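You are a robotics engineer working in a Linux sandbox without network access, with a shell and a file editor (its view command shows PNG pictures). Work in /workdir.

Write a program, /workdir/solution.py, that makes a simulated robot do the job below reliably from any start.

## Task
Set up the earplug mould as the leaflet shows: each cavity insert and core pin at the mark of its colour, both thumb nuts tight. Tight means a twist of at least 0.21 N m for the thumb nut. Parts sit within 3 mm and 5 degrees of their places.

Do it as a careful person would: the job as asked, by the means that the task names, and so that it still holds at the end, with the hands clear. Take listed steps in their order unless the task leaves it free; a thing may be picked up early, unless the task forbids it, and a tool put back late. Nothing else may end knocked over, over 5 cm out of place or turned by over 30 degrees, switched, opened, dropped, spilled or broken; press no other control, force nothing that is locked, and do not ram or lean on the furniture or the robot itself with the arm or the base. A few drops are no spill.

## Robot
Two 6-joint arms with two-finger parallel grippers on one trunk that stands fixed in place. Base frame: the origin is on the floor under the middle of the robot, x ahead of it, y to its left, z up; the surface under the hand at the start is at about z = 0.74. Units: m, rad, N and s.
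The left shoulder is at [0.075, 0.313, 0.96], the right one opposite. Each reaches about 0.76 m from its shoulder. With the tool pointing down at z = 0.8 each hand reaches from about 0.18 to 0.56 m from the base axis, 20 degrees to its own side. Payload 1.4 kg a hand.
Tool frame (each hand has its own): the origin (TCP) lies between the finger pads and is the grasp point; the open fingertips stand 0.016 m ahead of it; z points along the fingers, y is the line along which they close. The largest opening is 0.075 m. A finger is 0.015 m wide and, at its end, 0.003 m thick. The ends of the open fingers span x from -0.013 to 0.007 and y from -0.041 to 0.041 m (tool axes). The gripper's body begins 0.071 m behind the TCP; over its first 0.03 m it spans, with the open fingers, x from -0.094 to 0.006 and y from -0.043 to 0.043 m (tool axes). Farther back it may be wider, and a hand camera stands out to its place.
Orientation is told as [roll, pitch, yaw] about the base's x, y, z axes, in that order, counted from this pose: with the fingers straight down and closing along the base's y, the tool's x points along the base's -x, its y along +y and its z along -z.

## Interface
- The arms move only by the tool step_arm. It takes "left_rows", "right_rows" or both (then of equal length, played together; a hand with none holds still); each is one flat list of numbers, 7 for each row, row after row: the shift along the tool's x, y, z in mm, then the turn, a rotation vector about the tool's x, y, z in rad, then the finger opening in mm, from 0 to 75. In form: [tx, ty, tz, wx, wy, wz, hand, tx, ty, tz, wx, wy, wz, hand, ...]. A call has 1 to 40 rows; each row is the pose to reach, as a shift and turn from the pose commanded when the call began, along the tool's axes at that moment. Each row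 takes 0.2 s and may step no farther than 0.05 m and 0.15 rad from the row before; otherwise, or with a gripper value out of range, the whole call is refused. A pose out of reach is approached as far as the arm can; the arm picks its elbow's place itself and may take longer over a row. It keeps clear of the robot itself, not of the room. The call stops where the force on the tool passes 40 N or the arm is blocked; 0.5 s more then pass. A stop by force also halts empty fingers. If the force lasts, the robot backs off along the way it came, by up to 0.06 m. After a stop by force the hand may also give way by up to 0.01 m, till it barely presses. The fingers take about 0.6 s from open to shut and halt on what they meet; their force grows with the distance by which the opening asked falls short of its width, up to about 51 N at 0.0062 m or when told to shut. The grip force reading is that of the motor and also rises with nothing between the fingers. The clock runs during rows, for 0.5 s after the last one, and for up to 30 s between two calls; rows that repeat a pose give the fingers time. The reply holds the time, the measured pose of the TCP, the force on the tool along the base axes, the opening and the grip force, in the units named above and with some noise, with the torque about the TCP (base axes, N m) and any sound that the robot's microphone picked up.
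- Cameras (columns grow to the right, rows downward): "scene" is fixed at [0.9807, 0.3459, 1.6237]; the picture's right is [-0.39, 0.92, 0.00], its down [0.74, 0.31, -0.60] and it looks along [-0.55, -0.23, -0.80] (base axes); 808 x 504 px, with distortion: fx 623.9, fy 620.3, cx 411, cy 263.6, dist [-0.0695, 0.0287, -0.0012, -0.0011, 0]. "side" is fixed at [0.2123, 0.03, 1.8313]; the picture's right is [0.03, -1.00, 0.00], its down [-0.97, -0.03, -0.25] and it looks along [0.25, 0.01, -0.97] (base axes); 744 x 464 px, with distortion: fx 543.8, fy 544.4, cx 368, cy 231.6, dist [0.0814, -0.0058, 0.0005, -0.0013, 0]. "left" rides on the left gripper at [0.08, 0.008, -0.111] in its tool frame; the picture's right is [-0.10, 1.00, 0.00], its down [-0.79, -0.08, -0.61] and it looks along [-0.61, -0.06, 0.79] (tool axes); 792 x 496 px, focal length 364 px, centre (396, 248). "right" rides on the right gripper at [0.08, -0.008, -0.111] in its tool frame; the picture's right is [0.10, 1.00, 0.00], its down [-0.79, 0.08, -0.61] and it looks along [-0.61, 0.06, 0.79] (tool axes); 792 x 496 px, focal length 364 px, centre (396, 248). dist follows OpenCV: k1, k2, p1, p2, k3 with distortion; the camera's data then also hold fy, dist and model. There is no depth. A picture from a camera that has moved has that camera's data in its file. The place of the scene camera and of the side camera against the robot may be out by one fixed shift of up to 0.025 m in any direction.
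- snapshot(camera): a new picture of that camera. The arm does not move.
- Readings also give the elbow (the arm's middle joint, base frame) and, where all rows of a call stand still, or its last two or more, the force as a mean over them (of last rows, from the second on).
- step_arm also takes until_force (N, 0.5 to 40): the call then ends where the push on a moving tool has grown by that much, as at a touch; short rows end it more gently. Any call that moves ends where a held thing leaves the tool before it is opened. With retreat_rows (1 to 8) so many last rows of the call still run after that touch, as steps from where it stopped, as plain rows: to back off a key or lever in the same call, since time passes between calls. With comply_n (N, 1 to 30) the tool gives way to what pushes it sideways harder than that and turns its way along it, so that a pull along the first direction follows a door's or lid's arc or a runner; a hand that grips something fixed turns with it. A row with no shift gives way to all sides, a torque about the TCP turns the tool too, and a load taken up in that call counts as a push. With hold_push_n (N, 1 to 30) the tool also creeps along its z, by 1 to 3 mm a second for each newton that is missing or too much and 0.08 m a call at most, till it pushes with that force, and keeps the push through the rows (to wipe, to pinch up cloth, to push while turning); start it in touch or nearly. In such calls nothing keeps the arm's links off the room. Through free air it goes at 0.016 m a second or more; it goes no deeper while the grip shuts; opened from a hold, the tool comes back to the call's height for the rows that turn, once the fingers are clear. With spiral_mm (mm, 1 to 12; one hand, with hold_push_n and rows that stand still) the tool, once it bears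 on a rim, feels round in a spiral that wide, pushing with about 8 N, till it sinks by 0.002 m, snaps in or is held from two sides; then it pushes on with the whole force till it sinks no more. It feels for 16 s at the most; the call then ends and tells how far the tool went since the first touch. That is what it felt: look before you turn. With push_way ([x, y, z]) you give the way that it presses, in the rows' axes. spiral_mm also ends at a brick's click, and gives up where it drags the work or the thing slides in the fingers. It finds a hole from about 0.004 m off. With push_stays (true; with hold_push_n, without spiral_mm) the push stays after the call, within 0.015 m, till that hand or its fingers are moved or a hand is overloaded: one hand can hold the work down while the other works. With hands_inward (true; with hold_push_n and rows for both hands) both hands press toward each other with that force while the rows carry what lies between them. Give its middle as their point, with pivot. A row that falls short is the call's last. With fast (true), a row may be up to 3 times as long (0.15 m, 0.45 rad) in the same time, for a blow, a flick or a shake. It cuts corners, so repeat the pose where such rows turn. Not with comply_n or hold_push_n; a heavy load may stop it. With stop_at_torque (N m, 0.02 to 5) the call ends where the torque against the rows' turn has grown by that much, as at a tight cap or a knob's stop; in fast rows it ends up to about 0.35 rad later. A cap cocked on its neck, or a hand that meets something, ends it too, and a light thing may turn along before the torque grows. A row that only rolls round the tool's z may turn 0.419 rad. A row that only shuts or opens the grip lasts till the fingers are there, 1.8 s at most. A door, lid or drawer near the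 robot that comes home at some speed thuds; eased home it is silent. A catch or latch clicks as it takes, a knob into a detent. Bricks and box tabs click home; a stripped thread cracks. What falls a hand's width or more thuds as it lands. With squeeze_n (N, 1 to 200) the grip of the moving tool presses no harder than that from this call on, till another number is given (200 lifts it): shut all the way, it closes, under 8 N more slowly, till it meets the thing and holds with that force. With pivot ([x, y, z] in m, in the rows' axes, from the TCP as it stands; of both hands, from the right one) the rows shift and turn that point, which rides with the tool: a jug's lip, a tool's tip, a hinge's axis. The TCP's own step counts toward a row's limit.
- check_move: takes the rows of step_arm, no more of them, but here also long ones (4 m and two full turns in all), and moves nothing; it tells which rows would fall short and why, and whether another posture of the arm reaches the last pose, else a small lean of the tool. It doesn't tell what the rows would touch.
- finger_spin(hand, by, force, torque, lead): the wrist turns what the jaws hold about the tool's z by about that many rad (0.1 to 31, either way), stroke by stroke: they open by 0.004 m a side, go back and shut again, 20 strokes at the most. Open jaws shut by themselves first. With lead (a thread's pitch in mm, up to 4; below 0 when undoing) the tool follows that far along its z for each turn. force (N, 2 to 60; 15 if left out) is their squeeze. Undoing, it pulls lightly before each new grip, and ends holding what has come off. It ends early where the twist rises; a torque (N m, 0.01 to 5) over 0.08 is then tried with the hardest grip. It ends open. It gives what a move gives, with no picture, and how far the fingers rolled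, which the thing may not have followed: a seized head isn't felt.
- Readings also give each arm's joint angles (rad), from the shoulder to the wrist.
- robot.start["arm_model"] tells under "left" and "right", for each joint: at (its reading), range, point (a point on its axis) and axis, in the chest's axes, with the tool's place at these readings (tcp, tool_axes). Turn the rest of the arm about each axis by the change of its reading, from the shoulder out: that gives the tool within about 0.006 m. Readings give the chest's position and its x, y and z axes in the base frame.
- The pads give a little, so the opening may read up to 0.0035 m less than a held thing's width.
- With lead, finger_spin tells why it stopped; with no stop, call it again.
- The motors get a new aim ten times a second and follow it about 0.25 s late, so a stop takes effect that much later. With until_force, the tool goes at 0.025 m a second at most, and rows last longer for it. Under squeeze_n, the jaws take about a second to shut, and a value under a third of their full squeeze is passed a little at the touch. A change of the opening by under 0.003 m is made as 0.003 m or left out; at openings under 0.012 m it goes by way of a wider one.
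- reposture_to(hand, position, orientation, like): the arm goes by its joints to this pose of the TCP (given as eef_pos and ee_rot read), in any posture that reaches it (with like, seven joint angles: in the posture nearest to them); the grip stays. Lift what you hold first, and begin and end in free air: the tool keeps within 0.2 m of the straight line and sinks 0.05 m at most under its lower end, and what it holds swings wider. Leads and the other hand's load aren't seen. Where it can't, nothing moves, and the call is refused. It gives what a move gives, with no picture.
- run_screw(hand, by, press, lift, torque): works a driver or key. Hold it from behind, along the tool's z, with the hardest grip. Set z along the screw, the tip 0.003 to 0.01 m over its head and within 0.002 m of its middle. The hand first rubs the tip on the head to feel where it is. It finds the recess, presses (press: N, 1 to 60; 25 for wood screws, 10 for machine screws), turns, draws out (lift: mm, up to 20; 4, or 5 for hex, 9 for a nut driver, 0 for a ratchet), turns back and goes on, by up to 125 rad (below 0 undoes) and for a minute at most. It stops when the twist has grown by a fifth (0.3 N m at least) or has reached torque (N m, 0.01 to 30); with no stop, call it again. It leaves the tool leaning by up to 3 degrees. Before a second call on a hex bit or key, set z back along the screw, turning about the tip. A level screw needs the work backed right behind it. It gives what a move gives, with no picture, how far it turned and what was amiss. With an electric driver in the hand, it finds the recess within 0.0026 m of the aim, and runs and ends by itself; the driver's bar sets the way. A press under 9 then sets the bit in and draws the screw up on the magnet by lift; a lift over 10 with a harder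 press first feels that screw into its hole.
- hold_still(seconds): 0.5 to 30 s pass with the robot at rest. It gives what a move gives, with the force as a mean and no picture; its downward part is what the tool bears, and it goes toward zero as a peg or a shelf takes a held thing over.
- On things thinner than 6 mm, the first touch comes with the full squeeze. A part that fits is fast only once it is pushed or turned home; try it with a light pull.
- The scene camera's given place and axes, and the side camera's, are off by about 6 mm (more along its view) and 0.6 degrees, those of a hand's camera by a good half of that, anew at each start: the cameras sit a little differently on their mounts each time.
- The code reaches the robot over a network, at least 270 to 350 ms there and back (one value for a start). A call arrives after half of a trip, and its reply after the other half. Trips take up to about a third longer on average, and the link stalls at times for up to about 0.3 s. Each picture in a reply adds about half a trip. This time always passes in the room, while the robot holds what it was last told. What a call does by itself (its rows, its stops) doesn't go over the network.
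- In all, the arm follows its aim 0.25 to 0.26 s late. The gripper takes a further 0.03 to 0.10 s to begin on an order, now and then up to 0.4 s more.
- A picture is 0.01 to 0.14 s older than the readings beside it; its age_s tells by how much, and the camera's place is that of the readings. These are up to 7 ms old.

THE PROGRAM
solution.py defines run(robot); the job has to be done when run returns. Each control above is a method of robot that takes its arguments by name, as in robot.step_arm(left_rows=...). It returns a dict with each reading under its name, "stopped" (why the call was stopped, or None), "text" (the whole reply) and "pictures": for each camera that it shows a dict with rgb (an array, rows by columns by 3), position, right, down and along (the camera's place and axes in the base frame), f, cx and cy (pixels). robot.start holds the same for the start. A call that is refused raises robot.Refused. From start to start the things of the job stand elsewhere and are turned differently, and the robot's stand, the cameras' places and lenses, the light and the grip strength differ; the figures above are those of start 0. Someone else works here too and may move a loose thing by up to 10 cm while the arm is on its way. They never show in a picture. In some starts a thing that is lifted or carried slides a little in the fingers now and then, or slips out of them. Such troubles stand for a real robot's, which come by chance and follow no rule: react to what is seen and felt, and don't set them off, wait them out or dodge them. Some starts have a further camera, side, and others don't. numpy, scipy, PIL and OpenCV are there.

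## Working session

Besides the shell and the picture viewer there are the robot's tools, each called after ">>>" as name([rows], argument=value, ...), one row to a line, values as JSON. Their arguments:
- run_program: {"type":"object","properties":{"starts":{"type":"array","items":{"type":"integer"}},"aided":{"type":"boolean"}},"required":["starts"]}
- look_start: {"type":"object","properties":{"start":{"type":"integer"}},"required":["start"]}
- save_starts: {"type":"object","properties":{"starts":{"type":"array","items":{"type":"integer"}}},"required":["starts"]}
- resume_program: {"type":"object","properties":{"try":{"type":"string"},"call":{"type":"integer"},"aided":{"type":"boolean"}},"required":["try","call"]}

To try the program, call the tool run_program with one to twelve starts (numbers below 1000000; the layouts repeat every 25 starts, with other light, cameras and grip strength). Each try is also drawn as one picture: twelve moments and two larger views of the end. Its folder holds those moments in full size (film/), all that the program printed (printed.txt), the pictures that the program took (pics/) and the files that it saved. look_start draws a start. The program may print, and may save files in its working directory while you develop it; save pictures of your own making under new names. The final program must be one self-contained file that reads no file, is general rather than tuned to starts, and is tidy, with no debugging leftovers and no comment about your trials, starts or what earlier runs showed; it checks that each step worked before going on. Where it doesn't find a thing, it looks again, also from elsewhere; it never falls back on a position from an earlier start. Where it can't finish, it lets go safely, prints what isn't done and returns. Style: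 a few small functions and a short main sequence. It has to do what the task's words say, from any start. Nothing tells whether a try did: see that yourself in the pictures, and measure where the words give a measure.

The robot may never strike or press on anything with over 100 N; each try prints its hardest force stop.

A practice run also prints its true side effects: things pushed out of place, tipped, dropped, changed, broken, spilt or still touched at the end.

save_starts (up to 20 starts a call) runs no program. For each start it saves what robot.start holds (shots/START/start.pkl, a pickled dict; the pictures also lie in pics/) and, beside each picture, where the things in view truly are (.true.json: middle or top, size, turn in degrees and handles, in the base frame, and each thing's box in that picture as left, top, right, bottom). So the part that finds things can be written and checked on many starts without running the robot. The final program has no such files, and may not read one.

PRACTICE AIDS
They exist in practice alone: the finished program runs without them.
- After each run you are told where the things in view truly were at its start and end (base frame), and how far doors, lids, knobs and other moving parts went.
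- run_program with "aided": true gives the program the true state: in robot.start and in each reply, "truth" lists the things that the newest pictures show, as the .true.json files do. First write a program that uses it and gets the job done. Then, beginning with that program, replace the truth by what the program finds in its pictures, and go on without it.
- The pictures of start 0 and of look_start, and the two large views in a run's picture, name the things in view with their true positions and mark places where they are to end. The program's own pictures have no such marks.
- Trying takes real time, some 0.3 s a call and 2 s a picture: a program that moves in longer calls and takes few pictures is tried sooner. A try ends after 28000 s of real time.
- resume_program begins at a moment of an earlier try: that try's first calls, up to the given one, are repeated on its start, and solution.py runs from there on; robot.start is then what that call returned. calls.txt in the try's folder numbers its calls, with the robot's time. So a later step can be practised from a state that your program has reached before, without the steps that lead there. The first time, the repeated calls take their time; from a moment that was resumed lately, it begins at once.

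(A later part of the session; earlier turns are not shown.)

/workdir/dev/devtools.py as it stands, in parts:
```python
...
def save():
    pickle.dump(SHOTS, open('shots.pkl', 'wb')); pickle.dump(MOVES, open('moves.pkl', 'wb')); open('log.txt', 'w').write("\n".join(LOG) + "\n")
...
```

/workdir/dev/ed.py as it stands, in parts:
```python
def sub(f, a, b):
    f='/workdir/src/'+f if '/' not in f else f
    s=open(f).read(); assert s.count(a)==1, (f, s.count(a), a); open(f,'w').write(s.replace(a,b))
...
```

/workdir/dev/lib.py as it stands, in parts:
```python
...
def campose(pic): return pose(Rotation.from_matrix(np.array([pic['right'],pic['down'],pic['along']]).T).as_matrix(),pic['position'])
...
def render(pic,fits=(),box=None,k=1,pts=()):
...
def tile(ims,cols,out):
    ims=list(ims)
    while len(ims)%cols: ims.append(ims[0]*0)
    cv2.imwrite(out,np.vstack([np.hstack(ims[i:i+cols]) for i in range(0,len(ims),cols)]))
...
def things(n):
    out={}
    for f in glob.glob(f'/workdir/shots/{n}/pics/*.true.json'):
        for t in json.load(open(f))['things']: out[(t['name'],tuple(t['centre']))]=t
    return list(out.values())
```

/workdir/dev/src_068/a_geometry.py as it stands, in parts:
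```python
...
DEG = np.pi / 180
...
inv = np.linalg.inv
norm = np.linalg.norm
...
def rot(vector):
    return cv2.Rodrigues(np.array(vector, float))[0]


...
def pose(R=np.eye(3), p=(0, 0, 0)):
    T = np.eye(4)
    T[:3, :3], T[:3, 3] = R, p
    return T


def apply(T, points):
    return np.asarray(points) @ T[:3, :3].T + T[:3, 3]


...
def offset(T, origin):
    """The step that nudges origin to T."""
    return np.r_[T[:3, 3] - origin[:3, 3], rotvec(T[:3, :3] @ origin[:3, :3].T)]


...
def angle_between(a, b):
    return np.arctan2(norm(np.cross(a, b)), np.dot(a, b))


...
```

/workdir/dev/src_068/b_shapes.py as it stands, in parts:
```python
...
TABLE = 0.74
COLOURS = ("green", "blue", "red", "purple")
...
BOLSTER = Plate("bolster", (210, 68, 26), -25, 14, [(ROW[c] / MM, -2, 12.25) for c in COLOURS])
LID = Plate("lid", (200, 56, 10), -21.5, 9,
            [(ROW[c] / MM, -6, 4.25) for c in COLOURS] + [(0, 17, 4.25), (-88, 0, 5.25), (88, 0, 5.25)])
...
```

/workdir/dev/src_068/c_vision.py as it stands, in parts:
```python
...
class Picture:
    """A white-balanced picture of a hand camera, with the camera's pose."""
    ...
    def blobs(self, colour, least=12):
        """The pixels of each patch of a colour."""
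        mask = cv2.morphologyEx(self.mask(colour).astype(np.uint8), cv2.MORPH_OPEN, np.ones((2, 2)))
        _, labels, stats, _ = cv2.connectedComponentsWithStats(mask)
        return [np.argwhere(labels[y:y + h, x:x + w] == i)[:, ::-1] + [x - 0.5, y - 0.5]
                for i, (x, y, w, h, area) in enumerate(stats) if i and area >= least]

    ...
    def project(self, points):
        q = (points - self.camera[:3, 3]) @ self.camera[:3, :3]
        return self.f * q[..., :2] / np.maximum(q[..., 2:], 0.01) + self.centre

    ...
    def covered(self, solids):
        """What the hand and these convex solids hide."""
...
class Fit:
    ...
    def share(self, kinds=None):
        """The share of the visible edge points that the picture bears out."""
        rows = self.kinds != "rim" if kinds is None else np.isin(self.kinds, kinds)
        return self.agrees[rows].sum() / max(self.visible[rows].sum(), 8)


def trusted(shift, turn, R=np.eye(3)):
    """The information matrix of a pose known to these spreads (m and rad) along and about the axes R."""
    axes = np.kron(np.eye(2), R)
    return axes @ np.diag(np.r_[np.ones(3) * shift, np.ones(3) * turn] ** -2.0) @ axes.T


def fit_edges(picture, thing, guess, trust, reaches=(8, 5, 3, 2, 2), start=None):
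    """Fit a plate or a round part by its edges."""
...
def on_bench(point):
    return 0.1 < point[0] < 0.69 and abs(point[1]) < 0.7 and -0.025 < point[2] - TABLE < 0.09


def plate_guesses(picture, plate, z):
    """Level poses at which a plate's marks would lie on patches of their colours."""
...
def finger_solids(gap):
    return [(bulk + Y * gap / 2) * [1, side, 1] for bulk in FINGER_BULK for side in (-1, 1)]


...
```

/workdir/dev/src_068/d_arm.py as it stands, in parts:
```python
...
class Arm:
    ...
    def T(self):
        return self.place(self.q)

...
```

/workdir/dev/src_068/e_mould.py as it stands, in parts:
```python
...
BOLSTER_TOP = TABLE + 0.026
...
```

View /workdir/view/s502.png

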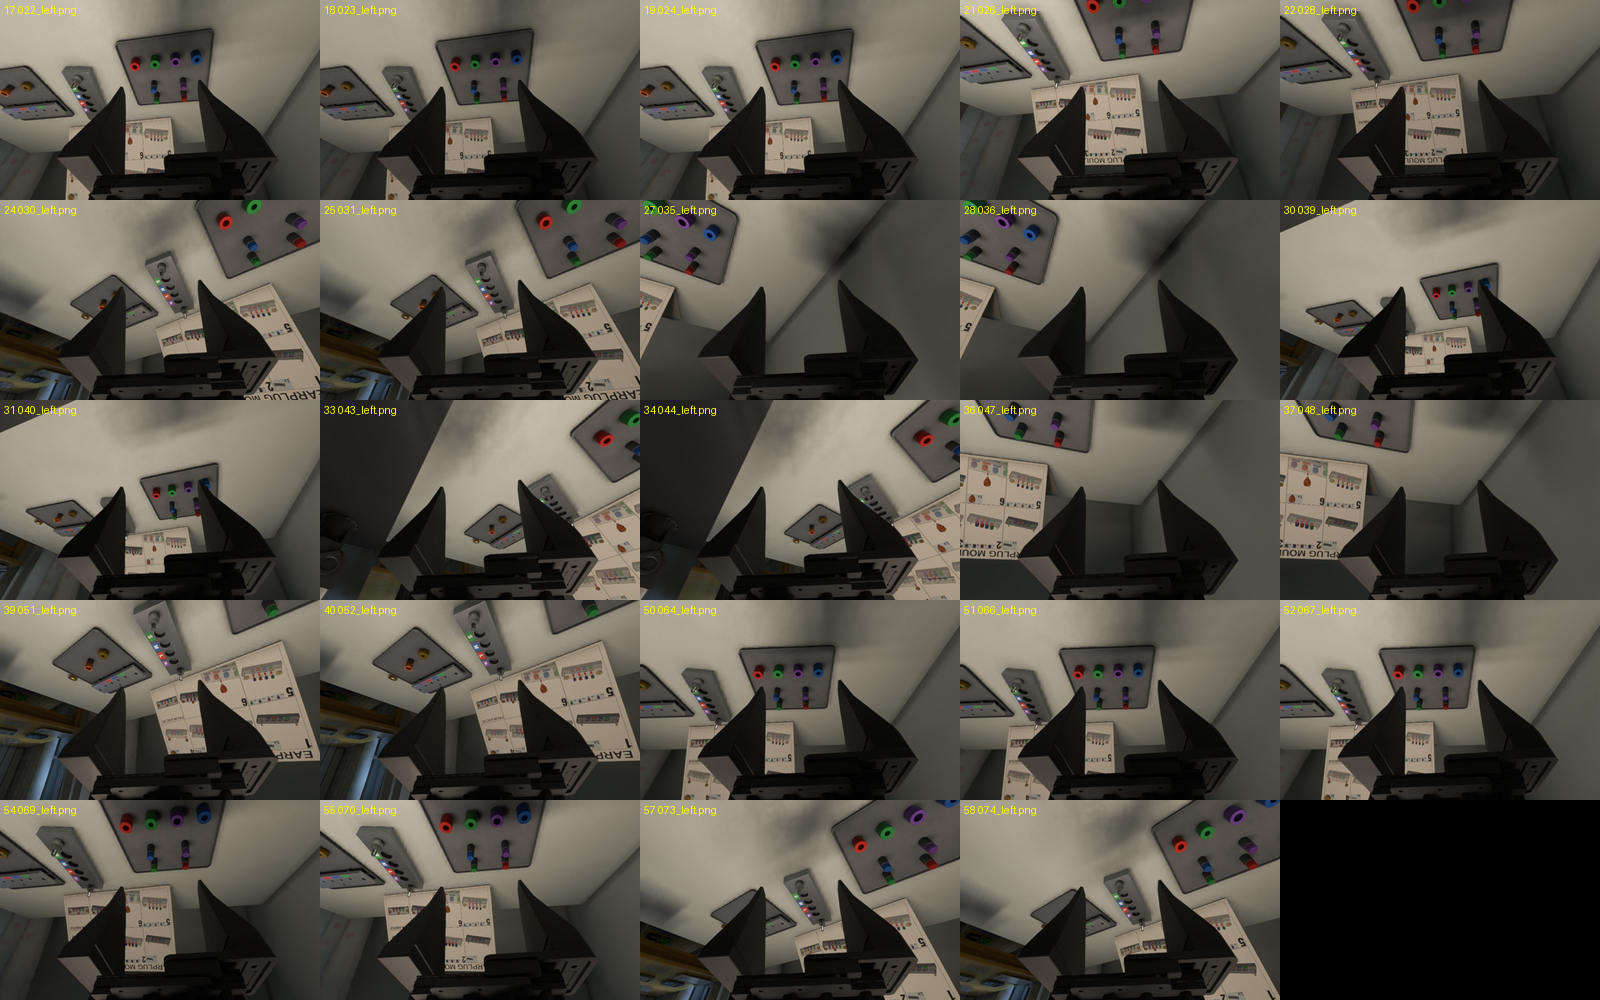

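```bash
cd /workdir && cat > /tmp/s502.py <<'EOF'
exec(open('/workdir/dev/lib.py').read())
from PIL import Image
def load(r,n):
    d=json.load(open(f'{r}/pics/{n}.json')); d['rgb']=np.array(Image.open(f'{r}/pics/{n}.png').convert('RGB'))
    return Picture(d,campose(d))
r='/workdir/runs/068_start502'
expected=pose(rot(-12*DEG*Z),(0.542,-0.019,BOLSTER_TOP))
ims=[]
for n in ['024_left','028_left','031_left','052_left','067_left','070_left','074_left','093_left']:
    p=load(r,n); trust=trusted(0.02,4*DEG)
    gs=plate_guesses(p,BOLSTER,BOLSTER_TOP)
    gs=[T for T in [expected]+gs if norm(offset(T,expected)[:2])<0.16]
    print(n,len(gs),{c:len(p.blobs(c)) for c in COLOURS})
    fits=[]
    for g in gs:
        f=fit_edges(p,BOLSTER,g,trust); f=fit_edges(p,BOLSTER,f.T,trust,(3,2,2)); fits.append(f)
    fits.sort(key=lambda f:-f.agrees.sum())
    for f in fits[:2]: print('   ',round(f.share(COLOURS),2),round(f.share(['hole','edge']),2),f.agrees.sum(),f.T[:3,3]*1000,round(angle_between(f.T[:3,2],Z)/DEG,1))
    c=p.project(fits[0].T[:3,3]).astype(int); x0=int(np.clip(c[0]-90,0,792-180)); y0=int(np.clip(c[1]-90,0,496-180))
    ims.append(render(p,fits[:1],(x0,y0,x0+180,y0+180),2.2))
tile(ims,4,'/workdir/view/s502b.png')
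EOF
python3 /tmp/s502.py
```

```text
024_left 17 {'green': 5, 'blue': 5, 'red': 11, 'purple': 5}
    0.6 0.71 209 [511.803 -26.212 733.683] 4.1
    0.6 0.71 208 [512.476 -27.116 732.645] 4.0
028_left 13 {'green': 7, 'blue': 8, 'red': 20, 'purple': 5}
    0.64 0.94 266 [516.556 -12.499 732.996] 4.9
    0.64 0.94 265 [516.783 -12.82  732.627] 4.8
031_left 21 {'green': 11, 'blue': 14, 'red': 15, 'purple': 6}
    0.62 0.89 257 [534.033 -11.236 748.505] 3.8
    0.62 0.9 256 [532.451 -10.204 750.897] 4.6
052_left 17 {'green': 11, 'blue': 15, 'red': 18, 'purple': 6}
    0.66 0.86 259 [539.031  -2.962 748.886] 4.6
    0.69 0.84 256 [540.645  -3.981 746.332] 3.4
067_left 17 {'green': 6, 'blue': 5, 'red': 11, 'purple': 4}
    0.61 0.9 244 [510.665 -30.325 728.36 ] 4.2
    0.61 0.4 136 [525.294 -53.982 709.325] 3.8
070_left 17 {'green': 7, 'blue': 7, 'red': 16, 'purple': 7}
    0.64 0.88 250 [517.25  -21.077 728.505] 4.6
    0.64 0.88 249 [517.247 -21.077 728.506] 4.6
074_left 5 {'green': 9, 'blue': 13, 'red': 11, 'purple': 5}
    0.66 0.88 248 [530.907 -14.325 747.035] 4.4
    0.64 0.87 244 [531.271 -14.565 746.578] 4.3
093_left 5 {'green': 7, 'blue': 14, 'red': 18, 'purple': 6}
    0.62 0.94 256 [536.42   -6.746 745.789] 4.7
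    0.62 0.91 250 [536.174  -6.602 746.083] 4.7
```

View /workdir/view/s502b.png

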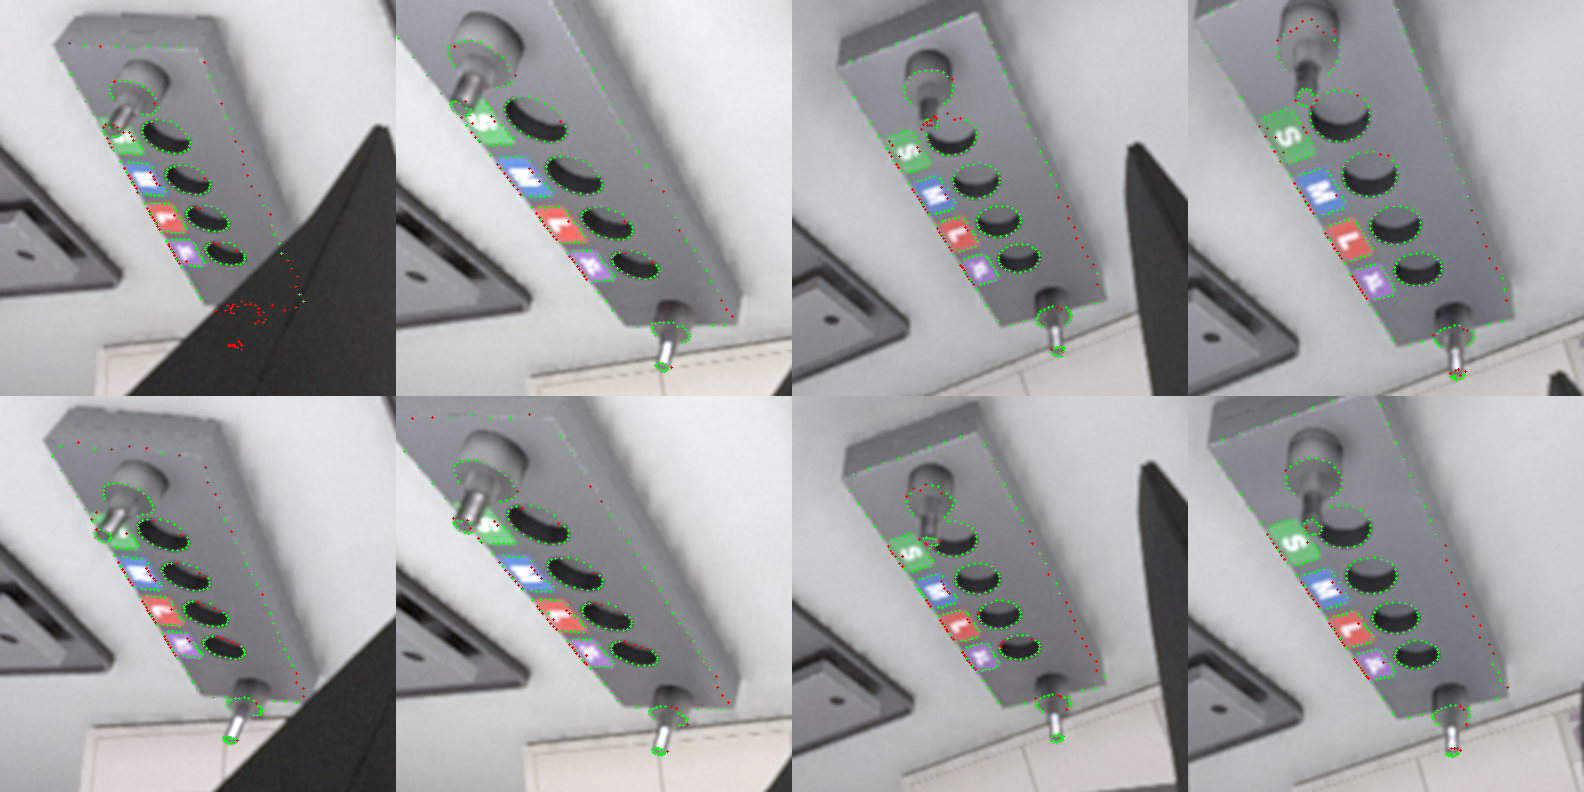

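```bash
cd /workdir && nproc && ls shots | tr '\n' ' ' && cat > /tmp/thr.py <<'EOF'
import os
os.environ['OMP_NUM_THREADS']=os.environ['OPENBLAS_NUM_THREADS']='1'
exec(open('/workdir/dev/lib.py').read())
from PIL import Image
from multiprocessing import Pool
cv2.setNumThreads(1)
def truth(n):
    out={}
    for t in things(n%25):
        if 'bolster' in t['name']: out['bolster']=t
        if 'lid' in t['name']: out['lid']=t
    return out
def job(r):
    n=int(r.split('start')[-1]); tr=truth(n); rows=[]
    calls=[l.split() for l in open(r+'/calls.txt')]
    ps=sorted([p for p in glob.glob(r+'/pics/*.png') if not p.split('/')[-1].startswith('000')],key=lambda f:int(f.split('/')[-1].split('_')[0]))
    last=None
    for f in ps[:15]:
        d=json.load(open(f[:-4]+'.json'))
        if last is not None and norm(np.array(d['position'])-last)<0.003: continue
        last=np.array(d['position'])
        d['rgb']=np.array(Image.open(f).convert('RGB')); p=Picture(d,campose(d))
        tool=campose(d)@inv(pose(np.array([[-0.1,1,0],[-0.79,-0.08,-0.61],[-0.61,-0.06,0.79]]).T if 'left' in f else np.array([[0.1,1,0],[-0.79,0.08,-0.61],[-0.61,0.06,0.79]]).T,(0.08,0.008 if 'left' in f else -0.008,-0.111)))
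        p.hidden=p.covered([apply(tool,s) for s in finger_solids(0.075)])
        for key,plate,z in (('bolster',BOLSTER,BOLSTER_TOP),('lid',LID,TABLE+0.024)):
            if key not in tr: continue
            trust=trusted(0.02,4*DEG)
            for g in plate_guesses(p,plate,z):
                fit=fit_edges(p,plate,g,trust); fit=fit_edges(p,plate,fit.T,trust,(3,2,2))
                if fit.agrees.sum()>60 and abs(fit.T[2,3]-z)<0.045 and angle_between(fit.T[:3,2],Z)<14*DEG and on_bench(fit.T[:3,3]):
                    rows.append((f,key,fit.share(COLOURS),fit.share(['hole','edge']),int(fit.agrees.sum()),norm(fit.T[:2,3]-tr[key]['centre'][:2]),fit.T))
    return rows
if __name__=='__main__':
    runs=sorted(sum((glob.glob(f'/workdir/runs/{k}_start*') for k in ('061','062','064','068')),[]))
    with Pool(os.cpu_count()) as pool: rows=sum(pool.map(job,runs),[])
    pickle.dump(rows,open('/tmp/thr.pkl','wb')); print(len(rows))
EOF
time timeout 560 python3 /tmp/thr.py
```

```text
2
0 1 10 11 12 13 14 15 16 17 18 19 2 20 21 22 23 24 3 4 5 6 7 8 9 5855
real	3m7.760s
user	6m7.719s
sys	0m1.264s
```

```bash
cd /workdir && cat > /tmp/thr2.py <<'EOF'
import pickle, numpy as np, collections
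rows=pickle.load(open('/tmp/thr.pkl','rb'))
rules={'old':lambda c,h:c>0.68 and h>0.55,'new':lambda c,h:c>0.5 and h>0.55 and c+h/2>0.96,'new2':lambda c,h:c>0.5 and h>0.55 and c+h>1.35}
by=collections.defaultdict(list)
for r in rows: by[r[0],r[1]].append(r)
for key in ('bolster','lid'):
    print(key)
    wrong=sorted([r for r in rows if r[1]==key and r[5]>0.075 and r[3]>0.5],key=lambda r:-(r[2]+r[3]/2))
    print(' highest far-off fits',[(round(r[2],2),round(r[3],2),r[4],round(r[5],3),r[0][18:]) for r in wrong[:8]])
    for name,rule in rules.items():
        found=0; off=[]
        for (f,k),v in by.items():
            if k!=key: continue
            ok=[r for r in v if rule(r[2],r[3])]
            if not ok: continue
            found+=1
            top=max(v,key=lambda r:r[4])
            first=next((r for r in ok if (r[2]+r[3])/2>0.8),None) or max(ok,key=lambda r:r[4])
            off.append((first[4]/top[4],np.linalg.norm(first[6][:3,3]-top[6][:3,3])*1000,first[5]*1000))
        off=np.array(off)
        print(' ',name,'pictures accepted',found,'of',sum(k==key for _,k in by),'worst agree ratio',off[:,0].min().round(2),'n(ratio<.85)',(off[:,0]<.85).sum(),'max from best',off[:,1].max().round(1),'max from truth',off[:,2].max().round(1))
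    hi=[r for (f,k),v in by.items() if k==key for r in v if rules['new'](r[2],r[3]) and not rules['old'](r[2],r[3]) and r[4]<0.8*max(x[4] for x in v)]
    print('  newly admitted side-minima',len(hi),[(round(r[2],2),round(r[3],2),r[4],max(x[4] for x in by[r[0],r[1]])) for r in hi[:10]])
EOF
python3 /tmp/thr2.py
```

```text
bolster
 highest far-off fits [(np.float64(0.63), np.float64(0.53), 105, np.float64(0.093), 'start411/pics/002_right.png'), (np.float64(0.58), np.float64(0.58), 100, np.float64(0.511), 'start301/pics/033_left.png'), (np.float64(0.45), np.float64(0.56), 95, np.float64(0.521), 'start301/pics/033_left.png'), (np.float64(0.43), np.float64(0.59), 74, np.float64(0.112), 'start216/pics/002_right.png'), (np.float64(0.42), np.float64(0.54), 74, np.float64(0.106), 'start216/pics/002_right.png'), (np.float64(0.36), np.float64(0.61), 99, np.float64(0.468), 'start401/pics/034_left.png'), (np.float64(0.35), np.float64(0.54), 65, np.float64(0.287), 'start401/pics/007_right.png'), (np.float64(0.3), np.float64(0.62), 95, np.float64(0.463), 'start401/pics/034_left.png')]
  old pictures accepted 382 of 417 worst agree ratio 0.7 n(ratio<.85) 5 max from best 309.5 max from truth 30.4
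  new pictures accepted 397 of 417 worst agree ratio 0.7 n(ratio<.85) 2 max from best 309.5 max from truth 37.8
  new2 pictures accepted 397 of 417 worst agree ratio 0.7 n(ratio<.85) 2 max from best 309.5 max from truth 37.8
  newly admitted side-minima 6 [(np.float64(0.68), np.float64(0.68), 188, 270), (np.float64(0.67), np.float64(0.71), 121, 156), (np.float64(0.64), np.float64(0.71), 163, 219), (np.float64(0.65), np.float64(0.64), 203, 302), (np.float64(0.64), np.float64(0.64), 202, 302), (np.float64(0.67), np.float64(0.57), 207, 278)]
lid
 highest far-off fits [(np.float64(0.72), np.float64(0.56), 70, np.float64(0.283), 'start504/pics/022_left.png'), (np.float64(0.72), np.float64(0.52), 111, np.float64(0.23), 'start216/pics/017_right.png'), (np.float64(0.64), np.float64(0.64), 107, np.float64(0.3), 'start411/pics/022_left.png'), (np.float64(0.7), np.float64(0.52), 156, np.float64(0.186), 'start214/pics/033_left.png'), (np.float64(0.7), np.float64(0.53), 112, np.float64(0.232), 'start216/pics/017_right.png'), (np.float64(0.68), np.float64(0.55), 104, np.float64(0.289), 'start411/pics/022_left.png'), (np.float64(0.66), np.float64(0.55), 137, np.float64(0.183), 'start214/pics/026_left.png'), (np.float64(0.66), np.float64(0.51), 141, np.float64(0.273), 'start509/pics/002_right.png')]
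  old pictures accepted 244 of 411 worst agree ratio 0.75 n(ratio<.85) 3 max from best 228.1 max from truth 62.4
  new pictures accepted 256 of 411 worst agree ratio 0.75 n(ratio<.85) 3 max from best 228.1 max from truth 62.4
  new2 pictures accepted 256 of 411 worst agree ratio 0.75 n(ratio<.85) 3 max from best 228.1 max from truth 62.4
  newly admitted side-minima 1 [(np.float64(0.64), np.float64(0.64), 107, 233)]
```

```bash
cd /workdir && grep -n -A16 "^def find_plate" src/c_vision.py && python3 - <<'EOF'
import glob
from PIL import Image, ImageDraw
r='runs/068_start514'
calls=[l.split() for l in open(r+'/calls.txt')]
snaps=[(int(c[0]),float(c[1])) for c in calls if c[-1]=='snapshot']
ps=sorted([p for p in glob.glob(r+'/pics/*.png') if not p.split('/')[-1].startswith('000')],key=lambda f:int(f.split('/')[-1].split('_')[0]))
P=[(c,p) for (c,t),p in zip(snaps,ps) if 259<=c<906]
print([c for c,_ in P])
EOF
```

```text
190:def find_plate(picture, plate, z, expected=None):
191-    """The best fit of a plate in the picture, or None; it lies no farther than a hand's length from expected."""
192-    trust, best = trusted(0.02, 4 * DEG), None
193-    guesses = plate_guesses(picture, plate, z)
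194-    if expected is not None:
195-        guesses = [T for T in [expected] + guesses if norm(offset(T, expected)[:2]) < 0.16]
196-    for guess in guesses:
197-        fit = fit_edges(picture, plate, guess, trust)
198-        fit = fit_edges(picture, plate, fit.T, trust, (3, 2, 2))
199-        sound = (fit.share(COLOURS) > 0.68 and fit.share(["hole", "edge"]) > 0.55 and fit.agrees.sum() > 60
200-                 and abs(fit.T[2, 3] - z) < 0.045 and angle_between(fit.T[:3, 2], Z) < 14 * DEG)
201-        if sound and (best is None or fit.agrees.sum() > best.agrees.sum()):
202-            best = fit
203-        if best and best.share() > 0.8:
204-            break
205-    return best
206-
[259, 261, 263, 265, 267, 272, 274, 277, 279, 298, 313, 315, 317, 319, 321, 323, 329, 331, 333, 335, 337, 345, 348, 352, 354, 357, 371, 386, 401, 415, 430, 445, 459, 474, 488, 502, 517, 535, 554, 574, 593, 612, 630, 650, 663, 665, 667, 669, 671, 673, 681, 683, 685, 687, 689, 693, 697, 701, 703, 706, 721, 736, 749, 762, 777, 792, 806, 820, 835, 848, 865, 892, 903]
```

```bash
cd /workdir && python3 - <<'EOF'
exec(open('/workdir/dev/ed.py').read())
sub('c_vision.py', """        sound = (fit.share(COLOURS) > 0.68 and fit.share(["hole", "edge"]) > 0.55 and fit.agrees.sum() > 60
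""", """        marks, holes = fit.share(COLOURS), fit.share(["hole", "edge"])
        sound = (min(marks, holes) > 0.55 and marks + holes > 1.33 and fit.agrees.sum() > 60
""")
EOF
python3 - <<'EOF'
import glob
from PIL import Image, ImageDraw
r='/workdir/runs/068_start514'
calls=[l.split() for l in open(r+'/calls.txt')]
snaps=[int(c[0]) for c in calls if c[-1]=='snapshot']
ps=sorted([p for p in glob.glob(r+'/pics/*.png') if not p.split('/')[-1].startswith('000')],key=lambda f:int(f.split('/')[-1].split('_')[0]))
m=dict(zip(snaps,ps))
sel=[357,401,445,488,502,517,535,554,574,593,612,630,650,663,865,903]
W,H=400,250
sheet=Image.new('RGB',(W*4,H*4))
for i,c in enumerate(sel):
    im=Image.open(m[c]).convert('RGB').crop((276,130,516,280)).resize((W,H),Image.LANCZOS).point(lambda v:min(255,int(v*1.6)))
    ImageDraw.Draw(im).text((4,4),f'{c}',fill='yellow')
    sheet.paste(im,(W*(i%4),H*(i//4)))
sheet.save('/workdir/view/s514.png')
EOF
sed -n 500,556p runs/068_start514/calls.txt | awk '{printf "%s:%.1f%s ", $1, $2-t, ($4=="snapshot"?"S":""); t=$2}'; echo; sed -n 386,416p runs/068_start514/calls.txt | awk '{printf "%s:%.1f%s ", $1, $2-t, ($4=="snapshot"?"S":""); t=$2}'
```

```text
500:1028.4 501:6.5 502:0.3S 503:1.8 504:1.7 505:2.0 506:2.0 507:1.8 508:1.9 509:1.9 510:1.8 511:1.8 512:1.9 513:1.8 514:1.4 515:1.4 516:6.5 517:0.3S 518:1.8 519:1.7 520:2.2 521:1.8 522:1.9 523:1.8 524:1.9 525:1.8 526:1.9 527:1.8 528:1.8 529:1.5 530:1.4 531:1.4 532:1.4 533:1.7 534:6.5 535:0.3S 536:2.0 537:2.2 538:1.9 539:1.4 540:1.4 541:1.5 542:1.4 543:1.4 544:1.5 545:1.5 546:1.4 547:1.5 548:1.4 549:1.4 550:1.7 551:1.4 552:1.9 553:2.4 554:0.4S 555:1.9 556:2.2 
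386:798.8S 387:1.8 388:1.6 389:2.1 390:1.8 391:1.8 392:1.9 393:1.8 394:1.9 395:1.8 396:1.9 397:1.8 398:1.5 399:1.6 400:6.5 401:0.3S 402:1.9 403:2.0 404:2.0 405:1.8 406:1.9 407:1.9 408:1.9 409:1.8 410:1.9 411:1.8 412:1.5 413:1.6 414:6.7 415:0.4S 416:1.9 
```

View /workdir/view/s514.png

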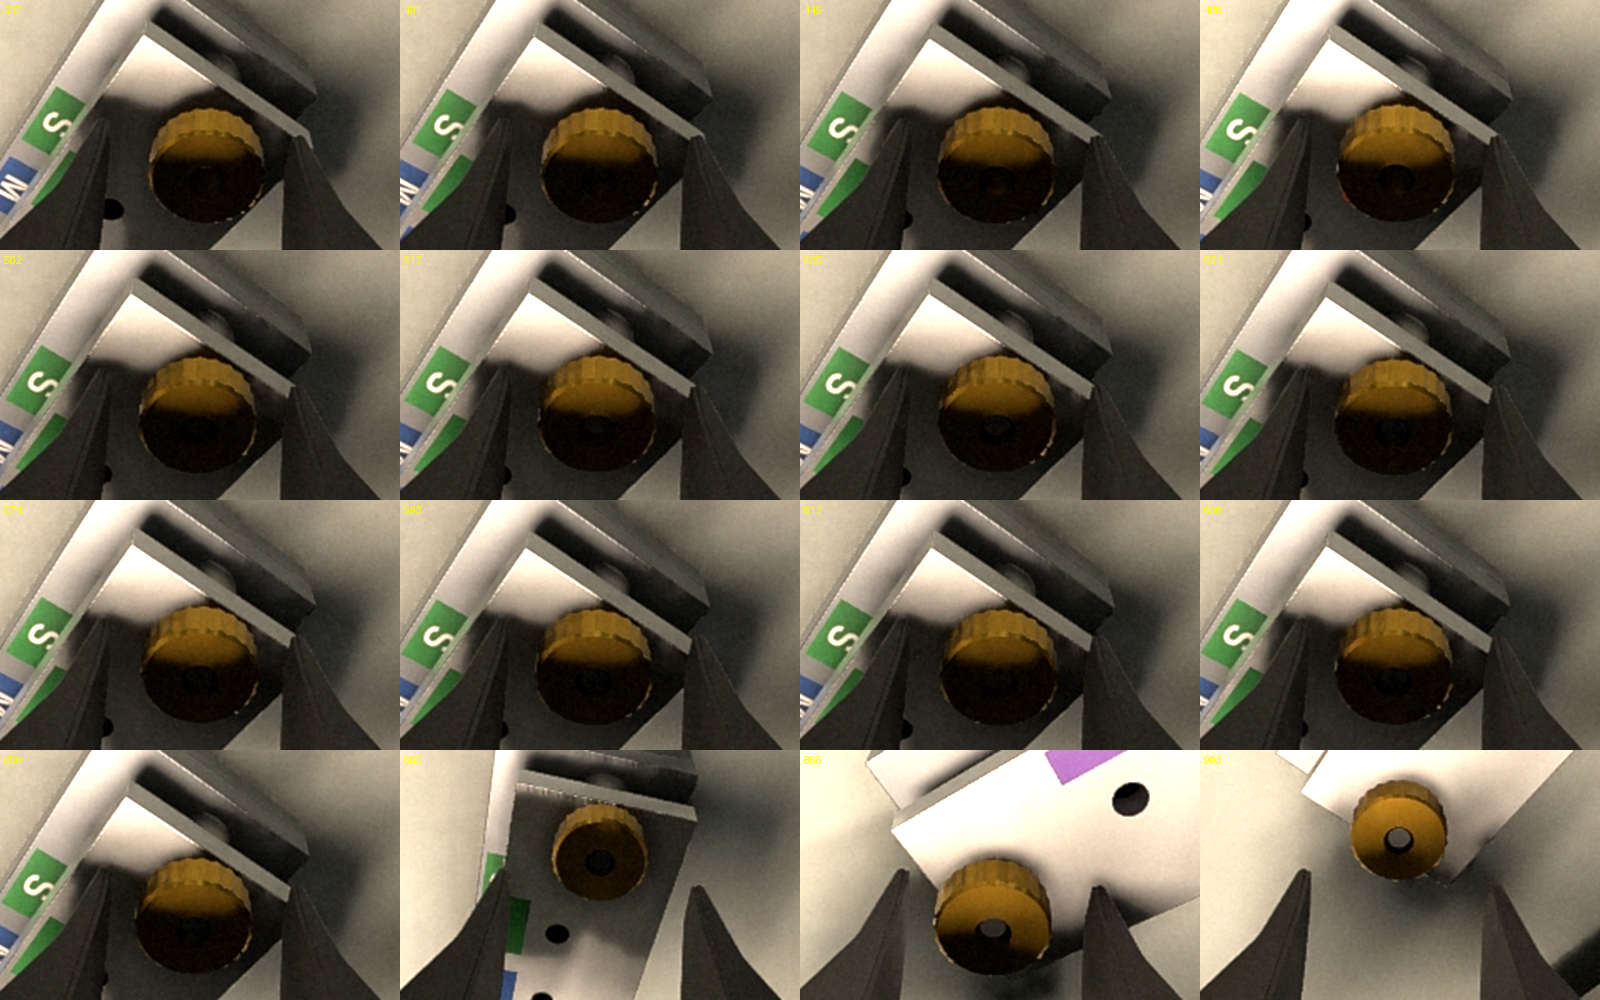

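```bash
cd /workdir; sed -n 28,60p src/i_nuts.py; dev/build.sh exp/full.py
```

```text
    for yaw in np.linspace(STROKE, -STROKE, 9)[1:]:
        aims = arm.aims(turning(arm, nut, yaw))[0]
        arm.send(aims + aims[-1:])
        twist = (aims[-1][5] - arm.q[5] - arm.lag[1, 5]) * STIFFNESS[5]
        log("   twist", round(twist, 2), round(arm.opening * 1000, 1))
        if twist > 0.22:
            return False
    return True


def tighten(arm):
    """Lean on the nut with the hardest grip; True once it has borne the twist, False if it runs on."""
    arm.relax()
    arm.pinch(NUT)
    borne = []
    for _ in range(10):
        before = arm.q[5]
        arm.send([arm.resting() + WIND_UP * np.eye(6)[5]] * 3)
        twist = arm.reply[arm.side + "_wrist_torque"][2]
        log("   tighten", round((arm.q[5] - before) * 1000, 1), twist)
        borne = borne + [twist] if twist > TWIST and arm.q[5] - before < WIND_UP / 4 else []
        if len(borne) == 3:
            print(f"thumb nut tight: the wrist reads {np.mean(borne):.2f} N m")
            return True
        if twist < 0.15:
            break
    return False


def screw_down(arm, mould, seat, height):
    """Run a nut that stands at a height on its stud down to the lid, and tighten it."""
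    arm.gap = 0.044
    arm.travel(shifted(on_nut(arm, apply(mould.T, seat.place), STROKE), Z * 0.035))
```

>>> run_program(starts=[514,502])

```text
start 514: the program ran to its end; ended at 1885 s after 943 calls; force stops 0; side effects: none; picture: runs/069_start514/film.png
truly, at the start (base frame, m): mould bolster middle [0.556, 0.039, 0.773], turned 168.0 degrees; cavity insert middle [0.449, 0.288, 0.758], turned -90.0 degrees; core pin middle [0.569, 0.272, 0.764], turned -90.0 degrees; cavity insert middle [0.45, 0.384, 0.758], turned -90.0 degrees; core pin middle [0.524, 0.272, 0.764], turned -90.0 degrees; cavity insert middle [0.449, 0.24, 0.758], turned -90.0 degrees; core pin middle [0.57, 0.352, 0.764], turned -90.0 degrees; cavity insert middle [0.45, 0.336, 0.758], turned -90.0 degrees; core pin middle [0.525, 0.352, 0.764], turned -90.0 degrees; mould lid plate middle [0.567, -0.151, 0.761], turned -89.0 degrees; filling nozzle middle [0.467, -0.153, 0.76], turned -89.0 degrees; thumb nut middle [0.465, -0.093, 0.752], turned -89.0 degrees; thumb nut middle [0.383, -0.296, 0.748], turned -172.0 degrees; plate tray middle [0.517, -0.152, 0.748], turned -89.0 degrees; insert tray middle [0.504, 0.312, 0.754], turned -90.0 degrees
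truly, at the end (base frame, m): mould bolster middle [0.278, -0.062, 0.773], turned 93.0 degrees; cavity insert middle [0.283, -0.11, 0.768], turned -59.0 degrees; core pin middle [0.283, -0.111, 0.788], turned 152.0 degrees; cavity insert middle [0.281, -0.078, 0.768], turned -176.0 degrees; core pin middle [0.281, -0.079, 0.788], turned -158.0 degrees; cavity insert middle [0.279, -0.046, 0.768], turned -178.0 degrees; core pin middle [0.28, -0.046, 0.788], turned 99.0 degrees; cavity insert middle [0.277, -0.014, 0.768], turned 176.0 degrees; core pin middle [0.278, -0.015, 0.788], turned -175.0 degrees; mould lid plate middle [0.274, -0.063, 0.787], turned 93.0 degrees; filling nozzle middle [0.258, -0.063, 0.798], turned -4.0 degrees; thumb nut middle [0.269, 0.025, 0.8], turned -90.0 degrees; thumb nut middle [0.279, -0.15, 0.8], turned -178.0 degrees; insert tray middle [0.505, 0.312, 0.754], turned -90.0 degrees; plate tray middle [0.517, -0.152, 0.748], turned -89.0 degrees
thumb nut tight: the wrist reads 0.48 N m
thumb nut tight: the wrist reads 0.45 N m
the mould is set up

start 502: the program ran to its end; ended at 2077 s after 1008 calls; force stops 0; side effects: none; picture: runs/069_start502/film.png
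truly, at the start (base frame, m): mould bolster middle [0.542, -0.019, 0.773], turned -12.0 degrees; cavity insert middle [0.448, 0.207, 0.758], turned -92.0 degrees; core pin middle [0.568, 0.186, 0.764], turned -92.0 degrees; cavity insert middle [0.452, 0.303, 0.758], turned -92.0 degrees; core pin middle [0.523, 0.188, 0.764], turned -92.0 degrees; cavity insert middle [0.446, 0.159, 0.758], turned -92.0 degrees; core pin middle [0.571, 0.266, 0.764], turned -92.0 degrees; cavity insert middle [0.45, 0.255, 0.758], turned -92.0 degrees; core pin middle [0.526, 0.268, 0.764], turned -92.0 degrees; mould lid plate middle [0.568, -0.242, 0.761], turned -91.0 degrees; filling nozzle middle [0.468, -0.24, 0.76], turned -91.0 degrees; thumb nut middle [0.47, -0.179, 0.752], turned -91.0 degrees; thumb nut middle [0.479, -0.36, 0.75], turned -159.0 degrees; insert tray middle [0.504, 0.229, 0.754], turned -92.0 degrees; plate tray middle [0.518, -0.24, 0.748], turned -91.0 degrees
truly, at the end (base frame, m): mould bolster middle [0.297, -0.051, 0.773], turned 98.0 degrees; cavity insert middle [0.305, -0.099, 0.768], turned 148.0 degrees; core pin middle [0.306, -0.099, 0.788], turned -127.0 degrees; cavity insert middle [0.3, -0.067, 0.768], turned -148.0 degrees; core pin middle [0.301, -0.067, 0.788], turned -124.0 degrees; cavity insert middle [0.296, -0.036, 0.768], turned -146.0 degrees; core pin middle [0.297, -0.036, 0.788], turned 118.0 degrees; cavity insert middle [0.292, -0.004, 0.768], turned -166.0 degrees; core pin middle [0.292, -0.004, 0.788], turned -169.0 degrees; mould lid plate middle [0.293, -0.052, 0.787], turned 98.0 degrees; filling nozzle middle [0.276, -0.054, 0.798], turned 35.0 degrees; thumb nut middle [0.305, -0.139, 0.8], turned -97.0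 degrees; thumb nut middle [0.281, 0.035, 0.8], turned -130.0 degrees; insert tray middle [0.504, 0.229, 0.754], turned -92.0 degrees; plate tray middle [0.518, -0.24, 0.748], turned -91.0 degrees
thumb nut tight: the wrist reads 0.48 N m
thumb nut tight: the wrist reads 0.55 N m
the mould is set up
```

```bash
cd /workdir && cp dev/final_068.py solution.py; grep -n "tight\|STEP fit_nut" runs/069_start514/log.txt | cut -c1-120 | head -90; head -16 runs/069_start502/log.txt | cut -c1-120
```

```text
230:[89] STEP fit_nut thumb nut call 294
404:[115]    tighten 53.3 0.09
411:[116]    tighten 20.6 0.38
412:[116]    tighten 19.8 0.42
413:[116]    tighten 11.2 0.38
414:[116]    tighten 16.1 0.44
415:[116]    tighten 11.1 0.41
416:[116]    tighten 11.5 0.47
417:[116]    tighten 9.9 0.43
418:[116]    tighten 11.1 0.53
421:[117] STEP fit_nut thumb nut call 529
593:[143]    tighten 38.1 0.3
594:[143]    tighten 34.7 0.29
595:[143]    tighten 31.3 0.32
596:[143]    tighten 24.2 0.34
597:[143]    tighten 21.6 0.38
598:[143]    tighten 20.3 0.44
599:[143]    tighten 16.6 0.43
600:[143]    tighten 15.4 0.48
[-1] STEP calibrate  call 0
[4]    learn 1 3.2 [-0.05  0.03  0.1  -0.06  0.02  0.15] [  0.    -6.57  -5.96 -13.69 -11.06  11.8 ]
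[5]    learn 2 1.6 [-0.   -0.01  0.04 -0.18  0.1   0.  ] [  0.    -8.26  -4.99 -11.55 -18.04  -8.37]
[6]    learn 3 1.3 [-0.02  0.12 -0.03 -0.25  0.54  0.04] [ -0.    -7.73  -5.17 -13.62 -18.75 -10.1 ]
[7]    learn 4 1.1 [-0.17  0.05 -0.26 -0.01 -0.19 -0.07] [ -0.    -7.78  -5.47 -12.35 -17.    -9.48]
[8]    learn 5 1.0 [-0.45  0.13  0.05  0.03  0.34  0.24] [ -0.    -7.89  -4.84 -12.92 -16.94  -9.51]
[9] STEP calibrate  call 17
[12]    learn 1 6.1 [-0.14 -0.02  0.29 -0.35  0.1  -0.26] [  0.   -17.82 -15.96 -32.68 -24.54   8.06]
[13]    learn 2 2.0 [ 0.04 -0.04 -0.12  0.07  0.71 -0.03] [ -0.   -10.85 -15.6  -52.05 -18.75  75.25]
[14]    learn 3 1.2 [ 0.24  0.26  0.02 -0.54 -0.56 -0.52] [ -0.    -8.27 -16.44 -57.02 -19.8   70.48]
[15]    learn 4 1.7 [-0.02 -0.3   0.11 -0.16 -0.48  0.29] [ -0.    -7.65 -17.46 -55.99 -17.57  73.49]
[16]    learn 5 1.2 [-0.15  0.1  -0.   -0.03  0.5  -0.21] [ -0.    -7.28 -17.95 -55.72 -17.14  73.74]
[17] STEP bring_near  call 32
[17] lane -0.010178703283693635
[18]    learn 6 1.0 [ 0.28  0.1   0.04  1.09 -2.26 -0.94] [ -0.05  -8.41  -4.43 -13.24 -15.97  -5.74]
[19]    learn 6 1.6 [ 0.01  0.16 -0.2   0.99  0.84  0.47] [  0.    -7.53 -16.88 -57.25 -18.34  70.4 ]
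```

```bash
cd /workdir && cat > solution.py <<'EOF'
def show(tag, r):
    print(tag, r['right_joint angles'][6], r['right_joint angles'][0], r['right_wrist_torque'], r['right_ft_force'], r['right_finger_gap'], r['right_grasp_force'], r['right_eef_pos'], r['right_ee_rot'][2])
def run(robot):
    show('start', robot.start)
    for i in range(4):
        show('hold', robot.step_arm(right_rows=[0, 0, 0, 0, 0, 0, 0] * 3))
    for i in range(16):
        show('turn', robot.step_arm(right_rows=[0, 0, 0, 0, 0, 0.02, 0] * 3))
EOF
```

```text
(no output)
```

>>> resume_program(try="068_start514", call=550)

```text
start 514: the program ran to its end; ended at 1153 s after 20 calls; force stops 0; side effects: mould nut is still touched; picture: runs/070_start514/film.png
truly, at the start (base frame, m): mould bolster middle [0.556, 0.039, 0.773], turned 168.0 degrees; cavity insert middle [0.449, 0.288, 0.758], turned -90.0 degrees; core pin middle [0.569, 0.272, 0.764], turned -90.0 degrees; cavity insert middle [0.45, 0.384, 0.758], turned -90.0 degrees; core pin middle [0.524, 0.272, 0.764], turned -90.0 degrees; cavity insert middle [0.449, 0.24, 0.758], turned -90.0 degrees; core pin middle [0.57, 0.352, 0.764], turned -90.0 degrees; cavity insert middle [0.45, 0.336, 0.758], turned -90.0 degrees; core pin middle [0.525, 0.352, 0.764], turned -90.0 degrees; mould lid plate middle [0.567, -0.151, 0.761], turned -89.0 degrees; filling nozzle middle [0.467, -0.153, 0.76], turned -89.0 degrees; thumb nut middle [0.465, -0.093, 0.752], turned -89.0 degrees; thumb nut middle [0.383, -0.296, 0.748], turned -172.0 degrees; plate tray middle [0.517, -0.152, 0.748], turned -89.0 degrees; insert tray middle [0.504, 0.312, 0.754], turned -90.0 degrees
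truly, at the end (base frame, m): mould bolster middle [0.28, -0.059, 0.773], turned 93.0 degrees; cavity insert middle [0.284, -0.107, 0.768], turned -99.0 degrees; core pin middle [0.569, 0.272, 0.764], turned -90.0 degrees; cavity insert middle [0.283, -0.075, 0.768], turned 156.0 degrees; core pin middle [0.524, 0.272, 0.764], turned -90.0 degrees; cavity insert middle [0.281, -0.043, 0.768], turned -167.0 degrees; core pin middle [0.57, 0.352, 0.764], turned -90.0 degrees; cavity insert middle [0.28, -0.011, 0.768], turned 174.0 degrees; core pin middle [0.525, 0.352, 0.764], turned -90.0 degrees; mould lid plate middle [0.276, -0.059, 0.787], turned 93.0 degrees; filling nozzle middle [0.467, -0.153, 0.76], turned -89.0 degrees; thumb nut middle [0.465, -0.093, 0.752], turned -89.0 degrees; thumb nut middle [0.281, -0.147, 0.8], turned -172.0 degrees; plate tray middle [0.517, -0.152, 0.748], turned -89.0 degrees; insert tray middle [0.504, 0.312, 0.754], turned -90.0 degrees
start -0.843 0.705 [-0.06, 0.54, 0.41] [3.1, -2.1, -2.9] 0.0264 49.1 [0.2828, -0.1635, 0.8117] 1.55
hold -0.836 0.705 [-0.11, 0.57, 0.4] [2.9, -1.4, -1.9] 0.0264 48.4 [0.2827, -0.1634, 0.8117] 1.543
hold -0.833 0.705 [-0.11, 0.55, 0.33] [3.0, 0.1, -1.7] 0.0264 48.9 [0.2827, -0.1634, 0.8117] 1.538
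hold -0.827 0.705 [-0.08, 0.56, 0.29] [2.5, -0.4, -2.6] 0.0264 48.5 [0.2826, -0.1634, 0.8117] 1.534
hold -0.826 0.705 [-0.06, 0.54, 0.27] [2.8, -0.2, -3.1] 0.0264 48.6 [0.2826, -0.1633, 0.8117] 1.531
turn -0.82 0.705 [-0.08, 0.55, 0.41] [2.5, -1.6, -2.1] 0.0264 49.0 [0.2826, -0.1633, 0.8117] 1.525
turn -0.808 0.705 [-0.04, 0.56, 0.52] [1.4, -1.5, -2.1] 0.0264 48.7 [0.2824, -0.1631, 0.8117] 1.513
turn -0.796 0.705 [-0.02, 0.61, 0.51] [3.3, -2.2, -1.3] 0.0264 48.9 [0.2823, -0.163, 0.8117] 1.501
turn -0.78 0.702 [-0.06, 0.6, 0.54] [1.5, -1.8, -2.9] 0.0264 48.8 [0.2826, -0.1637, 0.8117] 1.483
turn -0.766 0.7 [-0.16, 0.53, 0.6] [0.7, -1.4, -3.2] 0.0264 49.2 [0.2823, -0.1636, 0.8117] 1.468
turn -0.749 0.702 [-0.12, 0.57, 0.6] [0.1, -3.9, -2.1] 0.0264 50.0 [0.2819, -0.1635, 0.8117] 1.45
turn -0.737 0.698 [-0.12, 0.55, 0.6] [1.5, -2.5, -3.1] 0.0267 49.4 [0.282, -0.1633, 0.8116] 1.435
turn -0.719 0.698 [-0.1, 0.48, 0.6] [0.1, -2.2, -1.8] 0.0267 49.3 [0.2818, -0.1633, 0.8116] 1.416
turn -0.703 0.696 [-0.1, 0.41, 0.63] [-1.2, -3.0, -3.2] 0.0267 49.9 [0.2816, -0.1633, 0.8116] 1.4
turn -0.688 0.695 [-0.14, 0.39, 0.67] [-0.2, -2.1, -1.8] 0.0267 50.1 [0.2818, -0.1631, 0.8116] 1.382
turn -0.67 0.693 [-0.18, 0.36, 0.7] [-1.6, -1.8, -2.4] 0.0267 49.8 [0.2816, -0.1631, 0.8116] 1.363
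turn -0.646 0.689 [-0.17, 0.33, 0.67] [-1.6, -2.0, -3.5] 0.0267 50.2 [0.2816, -0.1628, 0.8115] 1.335
turn -0.628 0.688 [-0.16, 0.41, 0.61] [-0.5, -2.9, -3.2] 0.0267 49.9 [0.2815, -0.1626, 0.8115] 1.316
turn -0.613 0.684 [-0.13, 0.42, 0.65] [-0.4, -1.8, -3.4] 0.0267 50.4 [0.2815, -0.1624, 0.8115] 1.296
turn -0.583 0.682 [-0.02, 0.32, 0.6] [-1.7, -2.5, -2.9] 0.027 49.6 [0.2814, -0.1622, 0.8115] 1.265
turn -0.564 0.679 [-0.04, 0.28, 0.51] [-2.0, -1.8, -1.5] 0.027 50.0 [0.2815, -0.1619, 0.8115] 1.243
```

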